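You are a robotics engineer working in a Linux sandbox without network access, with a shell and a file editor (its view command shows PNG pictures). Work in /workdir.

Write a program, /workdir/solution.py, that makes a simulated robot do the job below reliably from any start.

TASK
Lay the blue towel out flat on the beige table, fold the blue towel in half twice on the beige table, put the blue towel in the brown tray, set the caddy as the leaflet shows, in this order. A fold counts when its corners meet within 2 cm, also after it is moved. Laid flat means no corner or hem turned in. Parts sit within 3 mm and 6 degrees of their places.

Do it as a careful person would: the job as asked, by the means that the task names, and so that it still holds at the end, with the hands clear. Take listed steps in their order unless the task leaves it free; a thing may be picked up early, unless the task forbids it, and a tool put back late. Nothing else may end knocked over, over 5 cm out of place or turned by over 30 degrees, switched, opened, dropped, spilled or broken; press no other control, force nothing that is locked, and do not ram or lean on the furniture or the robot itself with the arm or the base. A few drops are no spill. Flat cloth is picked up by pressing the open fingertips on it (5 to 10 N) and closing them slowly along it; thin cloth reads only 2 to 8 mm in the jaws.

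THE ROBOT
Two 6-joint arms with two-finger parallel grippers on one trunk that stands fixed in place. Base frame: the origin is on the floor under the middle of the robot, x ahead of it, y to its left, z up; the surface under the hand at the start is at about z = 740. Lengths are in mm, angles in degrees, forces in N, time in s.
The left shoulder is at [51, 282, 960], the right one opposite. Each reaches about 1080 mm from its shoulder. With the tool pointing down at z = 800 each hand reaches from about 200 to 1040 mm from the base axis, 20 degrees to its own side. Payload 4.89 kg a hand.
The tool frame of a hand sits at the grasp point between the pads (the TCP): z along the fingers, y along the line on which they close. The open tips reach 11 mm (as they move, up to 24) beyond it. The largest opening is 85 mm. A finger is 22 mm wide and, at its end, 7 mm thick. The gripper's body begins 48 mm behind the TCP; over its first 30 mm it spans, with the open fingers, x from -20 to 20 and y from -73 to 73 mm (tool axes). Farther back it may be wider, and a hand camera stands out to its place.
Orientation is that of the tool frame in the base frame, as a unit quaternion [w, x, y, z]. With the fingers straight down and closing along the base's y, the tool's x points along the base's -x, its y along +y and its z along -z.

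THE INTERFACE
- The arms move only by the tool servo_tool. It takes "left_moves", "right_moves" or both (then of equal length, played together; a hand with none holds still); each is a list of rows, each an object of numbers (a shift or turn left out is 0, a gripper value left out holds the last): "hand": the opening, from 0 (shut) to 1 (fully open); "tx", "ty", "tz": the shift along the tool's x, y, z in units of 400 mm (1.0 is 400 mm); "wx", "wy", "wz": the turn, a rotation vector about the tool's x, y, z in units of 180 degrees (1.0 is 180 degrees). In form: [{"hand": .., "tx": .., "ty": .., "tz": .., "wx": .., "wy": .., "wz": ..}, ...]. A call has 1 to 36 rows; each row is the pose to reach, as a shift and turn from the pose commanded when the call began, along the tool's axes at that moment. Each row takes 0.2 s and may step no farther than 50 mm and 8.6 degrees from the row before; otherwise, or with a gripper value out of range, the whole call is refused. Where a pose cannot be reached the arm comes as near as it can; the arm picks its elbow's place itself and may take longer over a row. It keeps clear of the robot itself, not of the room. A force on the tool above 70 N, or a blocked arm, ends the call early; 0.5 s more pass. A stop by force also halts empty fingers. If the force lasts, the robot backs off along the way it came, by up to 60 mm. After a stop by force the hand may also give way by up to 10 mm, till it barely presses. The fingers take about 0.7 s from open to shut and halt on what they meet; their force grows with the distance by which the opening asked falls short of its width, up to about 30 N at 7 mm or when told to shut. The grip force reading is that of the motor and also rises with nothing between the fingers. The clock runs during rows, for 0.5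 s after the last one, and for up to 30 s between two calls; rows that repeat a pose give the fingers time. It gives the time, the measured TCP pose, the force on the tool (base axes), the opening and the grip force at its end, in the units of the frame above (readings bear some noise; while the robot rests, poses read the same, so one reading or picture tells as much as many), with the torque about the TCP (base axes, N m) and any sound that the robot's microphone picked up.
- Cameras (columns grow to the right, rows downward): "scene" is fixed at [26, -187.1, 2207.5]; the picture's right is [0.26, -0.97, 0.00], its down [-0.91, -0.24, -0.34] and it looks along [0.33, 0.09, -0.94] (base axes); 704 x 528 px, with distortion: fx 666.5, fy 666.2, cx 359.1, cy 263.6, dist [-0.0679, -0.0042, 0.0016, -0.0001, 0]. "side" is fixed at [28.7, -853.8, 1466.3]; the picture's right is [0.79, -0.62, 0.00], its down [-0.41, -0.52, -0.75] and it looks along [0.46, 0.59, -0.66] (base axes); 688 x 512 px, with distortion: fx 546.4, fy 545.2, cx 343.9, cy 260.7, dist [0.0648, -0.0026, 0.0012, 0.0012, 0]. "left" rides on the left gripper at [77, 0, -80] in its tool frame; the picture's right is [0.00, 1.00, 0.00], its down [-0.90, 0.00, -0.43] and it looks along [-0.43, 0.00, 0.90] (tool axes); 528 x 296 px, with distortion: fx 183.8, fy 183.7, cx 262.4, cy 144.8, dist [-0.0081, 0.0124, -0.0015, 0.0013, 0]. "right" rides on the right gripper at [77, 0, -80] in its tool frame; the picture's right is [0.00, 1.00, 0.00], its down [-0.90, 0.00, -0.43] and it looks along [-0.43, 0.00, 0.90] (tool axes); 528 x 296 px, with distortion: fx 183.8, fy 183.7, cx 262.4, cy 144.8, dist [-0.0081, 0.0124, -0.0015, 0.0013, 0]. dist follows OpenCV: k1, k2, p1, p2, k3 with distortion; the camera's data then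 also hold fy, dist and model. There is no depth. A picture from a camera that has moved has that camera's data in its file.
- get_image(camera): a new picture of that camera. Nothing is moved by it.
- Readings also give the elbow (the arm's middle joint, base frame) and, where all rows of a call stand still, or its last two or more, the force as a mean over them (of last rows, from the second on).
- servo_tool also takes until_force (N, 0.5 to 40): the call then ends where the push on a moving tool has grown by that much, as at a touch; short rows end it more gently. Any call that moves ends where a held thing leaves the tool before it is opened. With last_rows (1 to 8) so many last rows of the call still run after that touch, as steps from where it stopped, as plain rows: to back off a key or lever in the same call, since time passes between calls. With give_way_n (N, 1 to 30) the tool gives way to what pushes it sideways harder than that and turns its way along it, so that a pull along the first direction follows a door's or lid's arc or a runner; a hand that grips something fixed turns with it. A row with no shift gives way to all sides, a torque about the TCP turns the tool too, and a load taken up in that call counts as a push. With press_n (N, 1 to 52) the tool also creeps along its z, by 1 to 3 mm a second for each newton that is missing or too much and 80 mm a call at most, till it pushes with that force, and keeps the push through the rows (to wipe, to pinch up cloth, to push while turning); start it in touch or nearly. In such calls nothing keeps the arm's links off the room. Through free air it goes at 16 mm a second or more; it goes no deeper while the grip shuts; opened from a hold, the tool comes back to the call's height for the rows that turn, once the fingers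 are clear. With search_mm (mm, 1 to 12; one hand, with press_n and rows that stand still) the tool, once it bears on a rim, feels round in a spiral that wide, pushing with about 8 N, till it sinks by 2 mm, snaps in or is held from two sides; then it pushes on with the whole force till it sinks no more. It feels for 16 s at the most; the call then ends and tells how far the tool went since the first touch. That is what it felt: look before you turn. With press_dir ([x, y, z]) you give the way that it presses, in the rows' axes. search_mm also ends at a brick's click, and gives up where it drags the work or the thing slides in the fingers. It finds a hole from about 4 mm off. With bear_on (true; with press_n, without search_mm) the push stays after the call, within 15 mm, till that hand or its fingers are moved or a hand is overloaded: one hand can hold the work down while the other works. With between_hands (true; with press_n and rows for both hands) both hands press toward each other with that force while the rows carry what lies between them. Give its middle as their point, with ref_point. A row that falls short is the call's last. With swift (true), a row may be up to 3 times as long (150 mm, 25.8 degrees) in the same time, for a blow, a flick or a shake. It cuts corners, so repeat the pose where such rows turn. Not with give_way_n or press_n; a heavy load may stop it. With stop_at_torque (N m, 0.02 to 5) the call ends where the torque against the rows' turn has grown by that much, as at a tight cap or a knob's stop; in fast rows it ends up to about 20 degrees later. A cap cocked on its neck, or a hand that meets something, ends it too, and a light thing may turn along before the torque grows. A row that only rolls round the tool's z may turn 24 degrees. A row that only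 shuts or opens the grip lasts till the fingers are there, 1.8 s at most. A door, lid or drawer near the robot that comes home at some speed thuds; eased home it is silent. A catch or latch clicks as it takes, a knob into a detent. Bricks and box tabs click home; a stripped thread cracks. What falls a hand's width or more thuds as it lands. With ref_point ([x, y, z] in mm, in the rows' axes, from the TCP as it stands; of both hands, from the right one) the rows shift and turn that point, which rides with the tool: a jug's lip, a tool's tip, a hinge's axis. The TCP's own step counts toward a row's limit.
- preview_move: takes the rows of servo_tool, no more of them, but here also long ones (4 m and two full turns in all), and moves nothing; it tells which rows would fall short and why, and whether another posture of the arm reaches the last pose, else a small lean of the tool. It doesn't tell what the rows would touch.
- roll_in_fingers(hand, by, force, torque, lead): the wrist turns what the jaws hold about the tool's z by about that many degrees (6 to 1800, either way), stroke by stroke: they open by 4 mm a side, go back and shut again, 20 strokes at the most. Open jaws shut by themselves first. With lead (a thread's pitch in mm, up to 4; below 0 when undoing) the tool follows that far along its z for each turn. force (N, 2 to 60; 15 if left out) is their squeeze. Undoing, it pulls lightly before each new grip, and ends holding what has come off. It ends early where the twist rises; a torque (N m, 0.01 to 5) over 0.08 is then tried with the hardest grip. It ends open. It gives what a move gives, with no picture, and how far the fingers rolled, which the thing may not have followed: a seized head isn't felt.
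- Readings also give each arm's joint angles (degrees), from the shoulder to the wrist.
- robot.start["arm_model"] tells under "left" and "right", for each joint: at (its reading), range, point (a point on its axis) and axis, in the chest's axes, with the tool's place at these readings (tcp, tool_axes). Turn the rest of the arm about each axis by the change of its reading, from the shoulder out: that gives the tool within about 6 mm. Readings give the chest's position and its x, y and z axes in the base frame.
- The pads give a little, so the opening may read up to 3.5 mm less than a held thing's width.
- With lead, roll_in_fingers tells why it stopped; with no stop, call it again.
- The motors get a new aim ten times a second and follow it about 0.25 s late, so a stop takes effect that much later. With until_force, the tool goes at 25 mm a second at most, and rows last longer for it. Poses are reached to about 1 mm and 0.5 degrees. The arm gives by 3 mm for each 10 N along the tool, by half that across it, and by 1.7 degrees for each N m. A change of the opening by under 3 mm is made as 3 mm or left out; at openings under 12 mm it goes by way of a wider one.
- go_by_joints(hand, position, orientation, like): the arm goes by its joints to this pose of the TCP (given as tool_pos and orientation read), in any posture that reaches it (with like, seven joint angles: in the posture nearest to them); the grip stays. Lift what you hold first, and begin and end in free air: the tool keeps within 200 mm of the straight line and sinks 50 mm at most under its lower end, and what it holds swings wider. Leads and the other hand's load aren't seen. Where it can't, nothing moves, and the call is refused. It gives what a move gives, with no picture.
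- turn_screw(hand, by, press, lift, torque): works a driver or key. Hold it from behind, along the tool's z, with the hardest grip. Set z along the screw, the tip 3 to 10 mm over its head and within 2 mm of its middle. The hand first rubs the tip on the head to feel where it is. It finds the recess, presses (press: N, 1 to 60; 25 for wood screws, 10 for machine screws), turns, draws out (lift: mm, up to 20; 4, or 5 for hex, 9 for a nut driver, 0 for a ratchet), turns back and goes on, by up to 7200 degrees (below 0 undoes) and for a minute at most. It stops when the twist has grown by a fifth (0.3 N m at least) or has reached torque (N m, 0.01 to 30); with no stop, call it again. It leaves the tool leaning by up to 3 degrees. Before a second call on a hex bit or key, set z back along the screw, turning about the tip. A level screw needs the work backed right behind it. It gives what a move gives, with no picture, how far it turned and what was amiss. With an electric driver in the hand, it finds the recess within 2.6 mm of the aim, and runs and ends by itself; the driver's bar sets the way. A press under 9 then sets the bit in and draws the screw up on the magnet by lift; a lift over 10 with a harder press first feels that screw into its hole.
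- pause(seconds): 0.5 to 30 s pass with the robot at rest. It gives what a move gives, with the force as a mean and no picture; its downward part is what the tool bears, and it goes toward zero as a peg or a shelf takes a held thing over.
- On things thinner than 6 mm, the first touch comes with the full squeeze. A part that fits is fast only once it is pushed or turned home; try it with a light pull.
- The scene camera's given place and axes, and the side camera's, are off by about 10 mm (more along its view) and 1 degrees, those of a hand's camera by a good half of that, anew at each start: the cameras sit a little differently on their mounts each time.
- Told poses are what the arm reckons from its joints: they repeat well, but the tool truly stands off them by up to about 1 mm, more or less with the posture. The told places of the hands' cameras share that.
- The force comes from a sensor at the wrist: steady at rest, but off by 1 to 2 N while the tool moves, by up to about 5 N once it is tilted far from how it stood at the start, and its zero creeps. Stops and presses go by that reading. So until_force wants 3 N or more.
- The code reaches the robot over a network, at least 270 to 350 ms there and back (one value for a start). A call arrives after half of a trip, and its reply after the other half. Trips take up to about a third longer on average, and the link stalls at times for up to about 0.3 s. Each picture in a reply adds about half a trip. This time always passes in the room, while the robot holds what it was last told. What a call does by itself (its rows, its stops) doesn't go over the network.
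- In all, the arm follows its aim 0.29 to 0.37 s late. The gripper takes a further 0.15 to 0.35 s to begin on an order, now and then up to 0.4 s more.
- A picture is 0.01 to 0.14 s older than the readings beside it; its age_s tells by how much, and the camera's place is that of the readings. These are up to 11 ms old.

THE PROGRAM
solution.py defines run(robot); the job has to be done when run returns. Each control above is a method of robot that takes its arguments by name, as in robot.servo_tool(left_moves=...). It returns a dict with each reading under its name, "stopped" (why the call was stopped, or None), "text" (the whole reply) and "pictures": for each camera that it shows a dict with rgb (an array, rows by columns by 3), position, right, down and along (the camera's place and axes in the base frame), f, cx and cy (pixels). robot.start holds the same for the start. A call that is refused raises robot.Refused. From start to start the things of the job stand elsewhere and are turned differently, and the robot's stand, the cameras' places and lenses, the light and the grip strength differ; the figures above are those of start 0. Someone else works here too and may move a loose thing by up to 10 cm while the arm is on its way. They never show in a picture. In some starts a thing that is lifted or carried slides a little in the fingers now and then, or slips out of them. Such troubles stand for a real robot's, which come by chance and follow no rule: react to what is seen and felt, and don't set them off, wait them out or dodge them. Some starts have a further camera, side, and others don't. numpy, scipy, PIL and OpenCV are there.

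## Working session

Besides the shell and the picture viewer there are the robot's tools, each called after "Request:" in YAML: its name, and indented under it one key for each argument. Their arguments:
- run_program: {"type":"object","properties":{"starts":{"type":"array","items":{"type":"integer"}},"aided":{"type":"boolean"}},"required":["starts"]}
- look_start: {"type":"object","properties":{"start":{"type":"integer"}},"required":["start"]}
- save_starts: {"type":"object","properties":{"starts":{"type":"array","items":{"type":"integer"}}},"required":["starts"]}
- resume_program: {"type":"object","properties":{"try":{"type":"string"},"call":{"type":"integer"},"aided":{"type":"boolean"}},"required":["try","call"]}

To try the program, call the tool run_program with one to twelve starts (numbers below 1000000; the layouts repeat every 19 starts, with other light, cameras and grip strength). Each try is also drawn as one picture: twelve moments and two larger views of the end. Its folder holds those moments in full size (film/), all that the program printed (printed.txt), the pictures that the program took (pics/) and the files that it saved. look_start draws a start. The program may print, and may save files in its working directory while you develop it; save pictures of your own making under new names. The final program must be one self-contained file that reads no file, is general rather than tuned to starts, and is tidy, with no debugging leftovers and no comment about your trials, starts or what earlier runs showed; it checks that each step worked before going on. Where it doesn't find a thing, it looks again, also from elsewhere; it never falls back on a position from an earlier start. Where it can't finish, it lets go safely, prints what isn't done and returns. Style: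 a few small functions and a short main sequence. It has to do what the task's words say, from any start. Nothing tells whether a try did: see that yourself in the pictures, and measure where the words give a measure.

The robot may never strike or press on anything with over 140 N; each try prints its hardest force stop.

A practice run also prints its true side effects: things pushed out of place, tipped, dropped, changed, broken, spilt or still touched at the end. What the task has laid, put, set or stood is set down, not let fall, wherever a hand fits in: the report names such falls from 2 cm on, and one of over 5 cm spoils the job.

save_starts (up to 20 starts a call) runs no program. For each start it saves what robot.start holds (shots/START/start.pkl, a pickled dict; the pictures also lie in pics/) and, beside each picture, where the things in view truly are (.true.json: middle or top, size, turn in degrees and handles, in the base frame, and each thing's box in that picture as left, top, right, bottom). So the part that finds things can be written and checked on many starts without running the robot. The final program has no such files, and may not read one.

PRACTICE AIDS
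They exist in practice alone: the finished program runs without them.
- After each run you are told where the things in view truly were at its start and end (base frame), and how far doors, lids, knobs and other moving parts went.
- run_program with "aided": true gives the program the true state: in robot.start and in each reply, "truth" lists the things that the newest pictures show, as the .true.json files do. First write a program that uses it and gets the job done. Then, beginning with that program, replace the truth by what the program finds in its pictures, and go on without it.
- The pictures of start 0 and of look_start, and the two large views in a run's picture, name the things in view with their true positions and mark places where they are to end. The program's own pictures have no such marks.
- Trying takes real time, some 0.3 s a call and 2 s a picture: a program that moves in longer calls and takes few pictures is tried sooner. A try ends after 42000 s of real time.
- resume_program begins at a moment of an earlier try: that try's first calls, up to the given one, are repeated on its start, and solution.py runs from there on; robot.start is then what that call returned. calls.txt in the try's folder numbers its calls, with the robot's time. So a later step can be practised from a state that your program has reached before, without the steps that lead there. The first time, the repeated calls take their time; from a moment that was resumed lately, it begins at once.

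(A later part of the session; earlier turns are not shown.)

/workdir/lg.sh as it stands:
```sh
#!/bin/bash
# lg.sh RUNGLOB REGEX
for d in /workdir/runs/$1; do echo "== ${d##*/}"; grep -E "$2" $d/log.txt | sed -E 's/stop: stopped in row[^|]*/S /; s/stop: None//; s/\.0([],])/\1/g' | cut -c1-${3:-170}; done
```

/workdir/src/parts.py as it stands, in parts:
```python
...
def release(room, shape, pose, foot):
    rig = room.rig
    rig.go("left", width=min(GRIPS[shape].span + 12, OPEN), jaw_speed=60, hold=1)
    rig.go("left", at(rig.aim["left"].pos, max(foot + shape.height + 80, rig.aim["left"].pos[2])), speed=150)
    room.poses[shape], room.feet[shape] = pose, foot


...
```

```bash
cd /workdir; ./lg.sh "01[789]_*" "seetowel|^shut|^again|PEEK|OBL|TROU|WHY" 200 | sed -E 's/ F \[[^]]*\]//g'
```

```text
== 017_start27
LOOK 1 seetowel right t=376.9 ('(309,-71,754) (581,-80,743) (573,-521,743) (307,-524,743)', 1.0)
shut t=391.4  | l [556.5, -110.5, 778.1] w 4.3 g 36.2
PEEK 3 shut left t=391.4 ('(314,-71,754) (566,-87,754) (573,-521,743) (306,-523,743)', 0.98)
shut t=404.5  | r [549.8, -492.5, 776.9] w 4.3 g 35.6
PEEK 5 shut right t=404.5 ('(313,-71,754) (566,-87,754) (552,-520,758) (309,-523,743)', 0.96)
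PEEK 6 over right t=409.0 ('(313,-71,754) (364,-83,763) (358,-531,767) (309,-523,743)', 0.52)
PEEK 7 opened right t=411.5 ('(313,-75,754) (362,-102,773) (353,-529,791) (308,-525,743)', 0.52)
LOOK 8 seetowel right t=421.8 ('(311,-73,748) (306,-87,760) (318,-540,757) (308,-525,743)', 0.53)
OBLONG? [147.1 482.6] 0.914 want 135.0 455.0
shut t=434.0  | r [356.8, -104.4, 778.3] w 6.6 g 21.7
PEEK 10 shut right t=434.0 ('(320,-85,753) (308,-98,786) (316,-537,758) (307,-523,743)', 0.51)
PEEK 11 over right t=440.3 ('(312,-477,775) (295,-511,801) (316,-544,756) (306,-530,743)', 0.26)
PEEK 12 opened right t=442.9 ('(302,-494,796) (297,-523,795) (316,-543,756) (306,-530,743)', 0.27)
LOOK 13 seetowel right t=447.3 ('(296,-542,758) (295,-547,743) (315,-544,748) (305,-530,743)', 0.28)
OBLONG? [149.  247.3] 0.942 want 135.0 227.5
shut t=457.3  | r [366.1, -325.4, 783.5] w 9.4 g 36.1
PEEK 14 shut right t=457.3 ('(296,-532,757) (295,-540,743) (315,-537,748) (305,-524,743)', 0.27)
PEEK 15 up right t=461.0 ('(290,-430,806) (310,-421,778) (324,-423,774) (316,-412,781)', 0.09)
PEEK 16 hung right t=465.9 ('(295,-599,826) (299,-621,800) (299,-631,797) (310,-624,803)', 0.08)
PEEK 17 hung scene t=465.9 ('(295,-598,826) (298,-621,800) (298,-630,797) (309,-624,803)', 0.08)
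PEEK 18 laid right t=471.8 ('(312,-609,754) (302,-625,751) (311,-631,748) (335,-624,748)', 0.27)
PEEK 19 opened right t=475.1 ('(312,-609,754) (302,-625,751) (311,-631,748) (335,-624,748)', 0.29)
LOOK 20 seetowel right t=481.6 ('(312,-609,754) (302,-625,751) (311,-631,748) (335,-624,748)', 0.29)
OBLONG? [156.6 250.4] 0.923 want 135.0 227.5
== 018_start29
LOOK 1 seetowel right t=243.9 ('(374,127,743) (638,116,749) (637,-322,743) (369,-330,745)', 0.98)
shut t=258.7  | l [612, 84.8, 777.2] w 3.9 g 42.4
PEEK 3 shut left t=258.7 ('(376,130,743) (622,107,766) (637,-322,743) (367,-328,745)', 0.97)
shut t=272.2  | r [611.3, -297, 778] w 3.9 g 42.4
PEEK 5 shut right t=272.2 ('(376,130,743) (622,107,766) (613,-314,782) (370,-328,745)', 0.94)
PEEK 6 over right t=276.7 ('(378,129,743) (430,109,777) (416,-330,791) (369,-328,745)', 0.49)
PEEK 7 opened right t=279.6 ('(378,129,743) (413,116,793) (371,-294,788) (368,-327,745)', 0.5)
LOOK 8 seetowel right t=289.8 ('(378,130,743) (372,123,750) (352,-314,747) (368,-327,745)', 0.5)
OBLONG? [146.3 476.3] 0.922 want 135.0 455.0
shut t=302.4  | r [423.5, 97.6, 780.1] w 9.2 g 37.4
PEEK 10 shut right t=302.4 ('(382,108,756) (379,113,768) (351,-310,747) (366,-323,745)', 0.49)
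PEEK 11 over right t=308.7 ('(359,-272,775) (355,-272,790) (354,-324,747) (370,-336,745)', 0.26)
PEEK 12 opened right t=310.5 ('(355,-281,789) (355,-286,794) (354,-324,749) (370,-336,745)', 0.26)
LOOK 13 seetowel right t=314.9 ('(351,-324,765) (351,-342,755) (354,-324,746) (370,-336,743)', 0.27)
OBLONG? [150. 240.] 0.935 want 135.0 227.5
shut t=326.1  | r [424.2, -134.7, 783.3] w 9.5 g 39.2
PEEK 14 shut right t=326.1 ('(348,-310,761) (347,-328,756) (352,-318,746) (368,-330,743)', 0.24)
PEEK 15 up right t=329.7 ('(326,-258,835) (342,-252,806) (351,-239,795) (368,-227,776)', 0.08)
PEEK 16 hung right t=334.5 ('(396,-375,863) (394,-394,833) (406,-410,819) (413,-422,802)', 0.08)
PEEK 17 hung scene t=334.5 ('(405,-377,863) (406,-396,833) (417,-411,819) (418,-422,802)', 0.07)
PEEK 18 laid right t=340.0 ('(443,-381,752) (422,-400,761) (423,-413,754) (429,-423,748)', 0.26)
PEEK 19 opened right t=342.7 ('(443,-381,751) (422,-399,760) (423,-413,754) (429,-423,748)', 0.28)
LOOK 20 seetowel right t=349.1 ('(443,-381,751) (422,-399,760) (423,-413,754) (429,-423,748)', 0.29)
OBLONG? [174.7 242.4] 0.897 want 135.0 227.5
== 019_start23
LOOK 1 seetowel left t=308.4 ('(375,537,744) (642,517,757) (630,82,743) (367,81,743)', 0.98)
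shut t=321.6  | l [616, 491.8, 776.8] w 5.2 g 17.4
PEEK 3 shut left t=321.6 ('(378,538,744) (617,505,780) (630,82,743) (367,82,743)', 0.96)
shut t=334.9  | r [603.2, 105.3, 776.3] w 5.6 g 17.5
PEEK 5 shut right t=334.9 ('(378,538,744) (617,505,780) (612,86,766) (371,82,743)', 0.93)
PEEK 6 over right t=339.4 ('(377,538,744) (416,509,790) (422,83,779) (369,82,743)', 0.51)
PEEK 7 opened right t=341.9 ('(377,538,744) (403,514,793) (400,89,792) (369,82,743)', 0.51)
LOOK 8 seetowel left t=352.4 ('(377,538,743) (376,529,749) (369,79,753) (367,82,743)', 0.51)
OBLONG? [145.9 468.6] 0.925 want 135.0 455.0
shut t=365.1  | l [431.8, 504.4, 779.5] w 9.2 g 19.7
PEEK 10 shut left t=365.1 ('(381,512,760) (380,511,776) (367,87,754) (365,88,743)', 0.49)
PEEK 11 over left t=371.3 ('(359,128,772) (361,129,785) (369,77,751) (367,79,743)', 0.27)
PEEK 12 opened left t=373.9 ('(359,124,788) (363,118,793) (369,77,750) (367,78,743)', 0.27)
LOOK 13 seetowel left t=378.3 ('(358,82,765) (361,67,759) (369,77,748) (367,78,743)', 0.28)
OBLONG? [144.9 241. ] 0.953 want 135.0 227.5
shut t=388.9  | l [423.2, 290.7, 782.5] w 9.6 g 21.7
PEEK 14 shut left t=388.9 ('(353,96,764) (356,80,760) (365,86,748) (364,88,743)', 0.26)
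PEEK 15 up left t=392.6 ('(339,171,813) (358,173,782) (366,187,780) (360,203,778)', 0.08)
PEEK 16 hung left t=397.5 ('(394,11,838) (390,-8,809) (401,-18,805) (416,-14,804)', 0.08)
PEEK 17 hung scene t=397.5 ('(389,11,839) (385,-8,809) (396,-17,805) (411,-14,803)', 0.08)
PEEK 18 laid left t=403.3 ('(439,15,758) (418,-5,762) (432,-12,752) (443,-9,748)', 0.27)
PEEK 19 opened left t=406.4 ('(439,15,758) (418,-5,762) (432,-12,752) (443,-9,748)', 0.29)
LOOK 20 seetowel right t=417.1 ('(439,15,758) (418,-5,762) (432,-12,752) (443,-9,748)', 0.29)
OBLONG? [163.5 251.3] 0.909 want 135.0 227.5
```

```bash
cd /workdir
python3 show.py "017_*,019_*" left,right,scene 13,14,15,16,18,20 3 528
```

```text
(no output)
```

View /workdir/v/a.png

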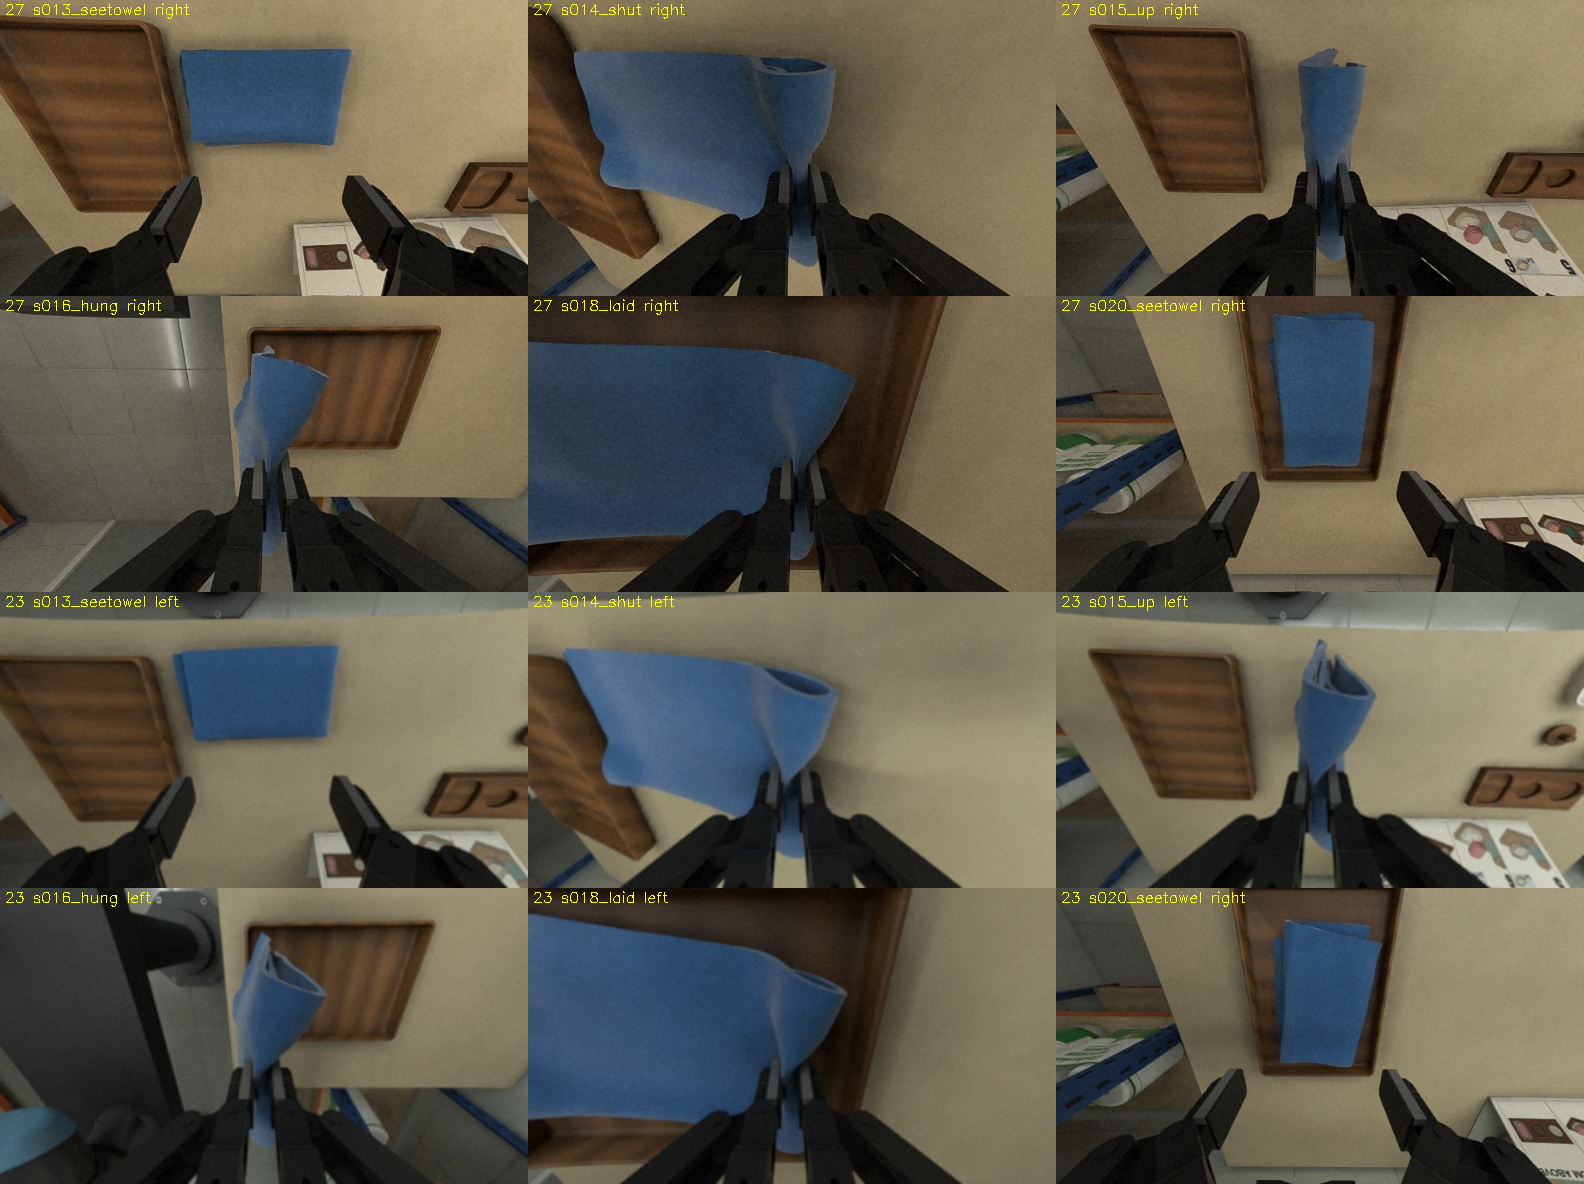

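```bash
cd /workdir && for d in runs/013_start{21,23,27,29,31}; do echo == $d; grep -E "seetowel|^shut|^again|PEEK|OBL|TROU|touch" $d/log.txt | tail -11 | sed -E 's/ F \[[^]]*\]//g; s/stop: None//; s/stop: stopped in row[^|]*/S /' | cut -c1-150; done; sed -n 1,104p src/view.py
```

```text
== runs/013_start21
PEEK 54 over right t=377.8 ('(317,-444,747) (323,-433,744) (337,-399,800) (318,-423,789)', 0.26)
LOOK 55 seetowel right t=383.5 ('(317,-444,746) (323,-433,743) (318,-427,766) (313,-440,751)', 0.26)
OBLONG? [148.7 241.7] 0.911 want 135.0 227.5
touch t=394.0 S | r [373.8, -430.0, 770.0] w 50.4 g 0.2
shut t=397.6  | r [372.8, -412.1, 787.5] w 7.9 g 28.4
PEEK 58 shut right t=397.6 ('(334,-440,755) (334,-429,756) (316,-407,789) (326,-439,765)', 0.25)
PEEK 59 hung right t=405.4 ('(364,-610,996) (340,-610,841) (307,-637,1023) (361,-611,1004)', 0.09)
PEEK 60 hung side t=405.4 ('(364,-610,996) (340,-609,841) (307,-637,1023) (361,-611,1004)', 0.09)
PEEK 61 laid right t=411.1 ('(566,-613,748) (425,-611,751) (545,-635,784) (565,-608,759)', 0.23)
LOOK 62 seetowel right t=419.0 ('(570,-634,748) (424,-611,751) (559,-640,765) (575,-640,751)', 0.26)
OBLONG? [150. 238.] 0.928 want 135.0 227.5
== runs/013_start23
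touch t=367.5 S | l [426.8, 532.4, 764.5] w 50.4 g 0.8
shut t=372.0  | l [426.4, 513.9, 780.6] w 5.2 g 27.0
PEEK 54 shut left t=372.0 ('(387,532,764) (383,539,768) (354,97,752) (366,89,743)', 0.49)
PEEK 55 over left t=378.2 ('(376,136,783) (372,146,789) (354,91,750) (367,84,743)', 0.26)
LOOK 56 seetowel left t=384.8 ('(365,108,766) (360,76,762) (354,90,749) (366,83,743)', 0.27)
OBLONG? [140. 244.] 0.942 want 135.0 227.5
touch t=394.7 S | r [422.5, 90.1, 769.7] w 50.0 g 0.8
shut t=398.4  | r [421.9, 108.3, 787.2] w 7.6 g 24.6
PEEK 59 shut right t=398.4 ('(370,120,781) (366,116,801) (357,106,779) (371,90,766)', 0.24)
TROUBLE the right arm fell short
TROUBLE the towel could not be folded and put in the tray
== runs/013_start27
PEEK 65 over right t=435.8 ('(302,-476,780) (301,-459,784) (291,-508,754) (311,-522,743)', 0.27)
LOOK 66 seetowel right t=442.3 ('(295,-492,759) (293,-525,759) (290,-509,748) (311,-523,743)', 0.27)
OBLONG? [146. 246.] 0.946 want 135.0 227.5
touch t=453.0 S | r [352.3, -509.4, 768.7] w 50.3 g 1.3
shut t=457.5  | r [351.7, -491.6, 786.3] w 8.6 g 33.4
PEEK 69 shut right t=457.5 ('(296,-483,780) (301,-500,800) (294,-502,774) (316,-503,772)', 0.24)
PEEK 70 hung right t=465.4 ('(275,-743,1013) (294,-730,1041) (296,-739,1018) (304,-749,861)', 0.09)
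PEEK 71 hung side t=465.4 ('(276,-743,1013) (294,-730,1041) (296,-739,1018) (308,-748,861)', 0.09)
PEEK 72 laid right t=471.3 ('(495,-741,781) (499,-729,806) (506,-736,782) (379,-737,748)', 0.24)
LOOK 73 seetowel right t=479.8 ('(507,-745,759) (539,-736,758) (526,-739,749) (379,-738,748)', 0.26)
OBLONG? [160. 244.] 0.881 want 135.0 227.5
== runs/013_start29
PEEK 47 over right t=312.7 ('(370,-276,770) (360,-276,784) (353,-322,746) (371,-331,743)', 0.26)
LOOK 48 seetowel right t=319.1 ('(368,-311,771) (358,-333,759) (353,-322,746) (371,-331,743)', 0.26)
OBLONG? [150. 240.] 0.926 want 135.0 227.5
touch t=329.7 S | r [420.6, -319.9, 769.0] w 50.4 g 1.3
shut t=333.4  | r [420.3, -301.5, 786.3] w 7.3 g 36.9
PEEK 51 shut right t=333.4 ('(376,-281,789) (359,-306,793) (354,-317,767) (377,-319,768)', 0.24)
PEEK 52 hung right t=341.3 ('(362,-529,1023) (367,-535,1039) (385,-545,1017) (401,-524,1010)', 0.07)
PEEK 53 hung side t=341.3 ('(362,-529,1023) (368,-535,1039) (386,-545,1017) (401,-524,1010)', 0.07)
PEEK 54 laid right t=347.4 ('(571,-525,789) (591,-537,803) (603,-544,779) (615,-526,750)', 0.25)
LOOK 55 seetowel right t=355.8 ('(605,-533,776) (629,-539,763) (614,-545,751) (615,-526,748)', 0.26)
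OBLONG? [149.6 246.3] 0.922 want 135.0 227.5
== runs/013_start31
PEEK 61 over right t=421.4 ('(611,-379,750) (652,-378,762) (669,68,766) (619,73,743)', 0.49)
LOOK 62 seetowel right t=433.2 ('(610,-380,743) (601,-386,761) (606,66,755) (617,70,743)', 0.51)
OBLONG? [142.7 480.1] 0.951 want 135.0 455.0
touch t=441.0 S | r [665.4, 57.8, 764.9] w 50.5 g 0.4
shut t=445.3  | r [664.5, 39.3, 779.5] w 9.2 g 36.9
PEEK 64 shut right t=445.3 ('(609,-377,743) (601,-381,761) (612,49,788) (637,64,755)', 0.49)
PEEK 65 over right t=451.5 ('(609,-384,743) (600,-388,760) (603,-366,798) (621,-343,782)', 0.25)
LOOK 66 seetowel right t=457.1 ('(609,-384,743) (598,-389,750) (601,-392,755) (620,-372,771)', 0.25)
OBLONG? [143.3 242.1] 0.934 want 135.0 227.5
TROUBLE there is no room for the fingers at the towel's edge
TROUBLE the towel could not be folded and put in the tray


# ---------------------------------------------------------------- pictures

# Colours as log(red / green) and log(blue / green), counted from the table's own beige.
TINTS = [("beige", 0, 0), ("white", -0.055, 0.10), ("white", -0.09, 0.19), ("teal", -0.24, 0.11), ("teal", -0.45, 0.16),
         ("brown", 0.21, -0.14), ("brown", 0.18, 0), ("pink", 0.18, 0.19), ("blue", -0.30, 0.40), ("blue", -0.55, 0.58)]


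def paint(rgb):
    """A mask for each colour of the job's things. The blur round teal and blue things doesn't count as white."""
    light = np.log(cv2.GaussianBlur(rgb.astype(np.float32), (0, 0), 0.8) + 2)
    tint = light[..., ::2] - light[..., 1:2]
    weight = np.exp(-(((tint - (0.12, -0.26)) / (0.14, 0.10)) ** 2).sum(-1) + light[..., 1])
    counts = np.histogram2d(*tint.reshape(-1, 2).T, 100, [(-0.5, 0.5)] * 2, weights=weight.ravel())[0]
    peak = np.array(np.unravel_index(ndimage.gaussian_filter(counts, 1).argmax(), counts.shape)) / 100 - 0.495
    table = np.abs(tint - peak).max(-1) < 0.03
    tint -= tint[table].mean(0)
    nearest = np.argmin([(tint[..., 0] - a) ** 2 + (tint[..., 1] - b) ** 2 for _, a, b in TINTS], 0)
    shade = light.max(-1) - np.median(light[table].max(-1))
    masks = {name: np.isin(nearest, [k for k, t in enumerate(TINTS) if t[0] == name]) for name, _, _ in TINTS}
    masks = {name: mask & (shade > (-0.9 if name in ("beige", "white", "pink") else -1.7)) for name, mask in masks.items()}
    masks["white"] &= ~ndimage.binary_dilation(ndimage.binary_opening(masks["teal"] | masks["blue"]), iterations=3)
    return masks


class Chart:
    """A level square of the room as a picture: rows run along x, columns along y."""

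    def __init__(self, centre, half, step):
        self.corner, self.step = np.asarray(centre[:2], float) - half, step
        self.grid = self.place(np.moveaxis(np.indices((int(2 * half / step) + 1,) * 2), 0, -1))

    def place(self, cells):
        return self.corner + np.asarray(cells) * self.step

    def cell(self, places):
        return (np.asarray(places)[..., :2] - self.corner) / self.step

    def read(self, image, places):
        return sample(image, self.cell(places)[..., ::-1])

    def outline(self, mask):
        rims = cv2.findContours(mask.astype(np.uint8), cv2.RETR_EXTERNAL, cv2.CHAIN_APPROX_NONE)[0]
        return self.place(max(rims, key=len)[:, 0, ::-1])


def sample(image, pixels):
    """The image's values at these (column, row) places; 0 outside it."""
    return ndimage.map_coordinates(image, np.moveaxis(pixels, -1, 0)[::-1], output=float, order=1)


class View:
    """A picture with its camera, to go between pixels and the base frame. For a hand's camera, jaws is the opening."""

    def __init__(self, picture, jaws=None):
        self.rgb = picture["rgb"]
        self.masks, self.distances = paint(self.rgb), {}
        self.clear = np.pad(np.ones(np.subtract(self.rgb.shape[:2], 6), np.float32), 3)
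        if jaws is not None:
            finger = int(268 - 0.62 * jaws)
            self.clear[160:, :finger] = self.clear[160:, -finger:] = self.clear[280:] = 0
        self.origin = np.array(picture["position"], float)
        self.axes = Rotation.from_matrix(np.array([picture[k] for k in ("right", "down", "along")]).T).as_matrix()
        self.lens = np.array([[picture["f"], 0, picture["cx"]], [0, picture.get("fy", picture["f"]), picture["cy"]], [0, 0, 1.0]])
        self.dist = np.array(picture.get("dist", np.zeros(5)), float)

    def mounted(self, error):
        """This view with the camera shifted (mm) and turned (degrees) along its own axes."""
        view = copy.copy(self)
        view.origin, view.axes = self.origin + self.axes @ error[:3], self.axes @ rotation(error[3:])
        return view

    def pixels(self, points):
        q = (np.asarray(points, float) - self.origin) @ self.axes
        depth = np.maximum(q[..., 2], 1e-3)
        x, y = np.clip(q[..., 0] / depth, -1.8, 1.8), np.clip(q[..., 1] / depth, -1.8, 1.8)
        k1, k2, p1, p2, k3 = self.dist
        r2 = x * x + y * y
        radial = 1 + r2 * (k1 + r2 * (k2 + r2 * k3))
        u = x * radial + 2 * p1 * x * y + p2 * (r2 + 2 * x * x)
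        v = y * radial + p1 * (r2 + 2 * y * y) + 2 * p2 * x * y
        return np.stack([u, v], -1) * np.diag(self.lens)[:2] + self.lens[:2, 2]

    def rays(self, pixels):
        flat = cv2.undistortPoints(np.asarray(pixels, float).reshape(-1, 1, 2), self.lens, self.dist)[:, 0]
        rays = np.c_[flat, np.ones(len(flat))] @ self.axes.T
        return rays / np.linalg.norm(rays, axis=1, keepdims=True)

    def on_level(self, pixels, z):
        rays = self.rays(pixels)
        return (self.origin + rays * ((z - self.origin[2]) / np.minimum(rays[:, 2:], -0.01)))[:, :2]

    def plan(self, image, chart, z):
        """What this image shows of the chart's places at height z."""
        return sample(image * self.clear, self.pixels(lifted(chart.grid, z)))

    def edges(self, colour):
        """Each pixel's distance from the patches of this colour, below 0 within them."""
        if colour not in self.distances:
            mask = ndimage.binary_fill_holes(cv2.medianBlur(self.masks[colour].astype(np.uint8), 3))
            signed = np.where(mask, 0.5 - ndimage.distance_transform_edt(mask), ndimage.distance_transform_edt(~mask) - 0.5)
            self.distances[colour] = cv2.GaussianBlur(signed, (0, 0), 0.8)
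        return self.distances[colour]
```

```bash
cd /workdir
cat > t.py <<'EOF'
import pickle,numpy as np
T=pickle.load(open('truth.pkl','rb'))
for s in sorted(T):
    if s>18: continue
    t=T[s]; tab=[v for k,v in t.items() if 'beige table' in k][0]
    c=tab.get('top') or tab.get('centre')
    print(s,[round(x) for x in c[:2]],end=' | ')
print(); print(T[0]['blue towel'])
EOF
python3 t.py; cat lab.py labc.py | head -70
```

```text
0 [628, -150] | 1 [928, -50] | 2 [628, -200] | 3 [778, -200] | 4 [678, 300] | 5 [878, -100] | 6 [878, -100] | 7 [828, -50] | 8 [578, -300] | 9 [578, -300] | 10 [678, -100] | 11 [728, -50] | 12 [928, -150] | 13 [878, -100] | 14 [578, -300] | 15 [628, -150] | 16 [628, -150] | 17 [928, -50] | 18 [628, 50] | 
{'name': 'blue towel', 'centre': [503.0, -109.0, 762.0], 'corners': [[610.0, -84.0, 749.0], [568.0, 41.0, 744.0], [379.0, -82.0, 756.0], [526.0, -233.0, 757.0]], 'top_z': 812.0, 'own_corners': [[437.0, -120.0, 743.0], [548.0, -200.0, 743.0], [568.0, 41.0, 744.0], [404.0, -145.0, 783.0]], 'lies_open': 0.31, 'box': [-31, -21, 160, 75]}
import pickle,glob,sys,json,time
exec(open('/workdir/src/base.py').read()); exec(open('/workdir/src/view.py').read()); exec(open('/workdir/src/shapes.py').read())
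TR=pickle.load(open('/workdir/truth.pkl','rb'))
def snaps(run,tag=None):
    out=[]
    for f in sorted(glob.glob(f'/workdir/runs/{run}/s[0-9]*.pkl')):
        if tag is None or f.split('/')[-1][5:-4] in tag.split(','): out.append(pickle.load(open(f,'rb')))
    return out
def views(run,tag,cam): return [View(s["pics"][cam],s["state"][cam+"_gripper_width"] if cam in HANDS else None).mounted(s.get("mount",np.zeros(6))) for s in snaps(run,tag) if cam in s['pics']]
def tile(ims,cols,name='a'):
    H=max(i.shape[0] for i in ims); W=max(i.shape[1] for i in ims)
    ims=[i if i.ndim==3 else np.dstack([i]*3) for i in ims]
    ims=[np.pad(i,((0,H-i.shape[0]),(0,W-i.shape[1]),(0,0))) for i in ims]
    while len(ims)%cols: ims.append(np.zeros_like(ims[0]))
    cv2.imwrite(f'/workdir/v/{name}.png',np.vstack([np.hstack(ims[k:k+cols]) for k in range(0,len(ims),cols)])[:,:,::-1])
S9=[1,4,5,8,9,12,14,15,16,18]
np.set_printoptions(precision=2,suppress=True,linewidth=200)
COL={'beige':(200,180,120),'white':(255,255,255),'teal':(0,200,150),'brown':(130,60,0),'pink':(255,100,200),'blue':(0,60,255)}
def painted(v):
    o=np.zeros_like(v.rgb)
    for n,c in COL.items(): o[v.masks[n]]=c
    return o

NM={'mug':('tooth mug',MUG),'jar':('bud jar',JAR),'lid':('jar lid',LID),'dish':('guest soap dish',DISH),'soap':('pink guest soap',SOAP),'caddy':('basin caddy',CADDY),'tray':('towel tray',TRAY)}
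def true_pose(k,tag):
    t=TR[k][NM[tag][0]]; return np.array([*t['centre'][:2],t['yaw']+(90 if tag in('dish','soap','tray') else 0)])
def snap(run,n):
    s=pickle.load(open(glob.glob(f'/workdir/runs/{run}/s%03d_*.pkl'%n)[0],'rb')); cam=list(s['pics'])[0]
    v=View(s["pics"][cam],s["state"][cam+"_gripper_width"] if cam in HANDS else None).mounted(s.get('mount',np.zeros(6))); v.s=s; return v
from lab import *
import types
for f in ('room','parts','cloth'): exec(open('/workdir/src/%s.py'%f).read())
def cloth_of(run,n,z=744):
    v=snap(run,n); room=types.SimpleNamespace(zone=v.s['zone'],table=v.s['table']); c=Cloth(room,v,z)
    t=v.s['state'].get('truth'); t=t.get('things',t) if isinstance(t,dict) else t
    c.truth=next((a for a in t or [] if a['name']=='blue towel'),None)
    return c
def plan_rgb(c,zoom=2,pad=15):
    im=np.dstack([c.view.plan(c.view.rgb[...,k].astype(np.float32),c.chart,c.z) for k in range(3)])
    lo=np.maximum(c.chart.cell(c.points.min(0)).astype(int)-pad,0); hi=c.chart.cell(c.points.max(0)).astype(int)+pad
    im=im[lo[0]:hi[0],lo[1]:hi[1]]; im=np.clip(im*200/np.percentile(im,90),0,255).astype(np.uint8)
    im=cv2.resize(im,None,fx=zoom,fy=zoom,interpolation=cv2.INTER_CUBIC)
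    def px(p): q=(c.chart.cell(p)-lo+0.5)*zoom; return (int(q[1]),int(q[0]))
    return im,px
```

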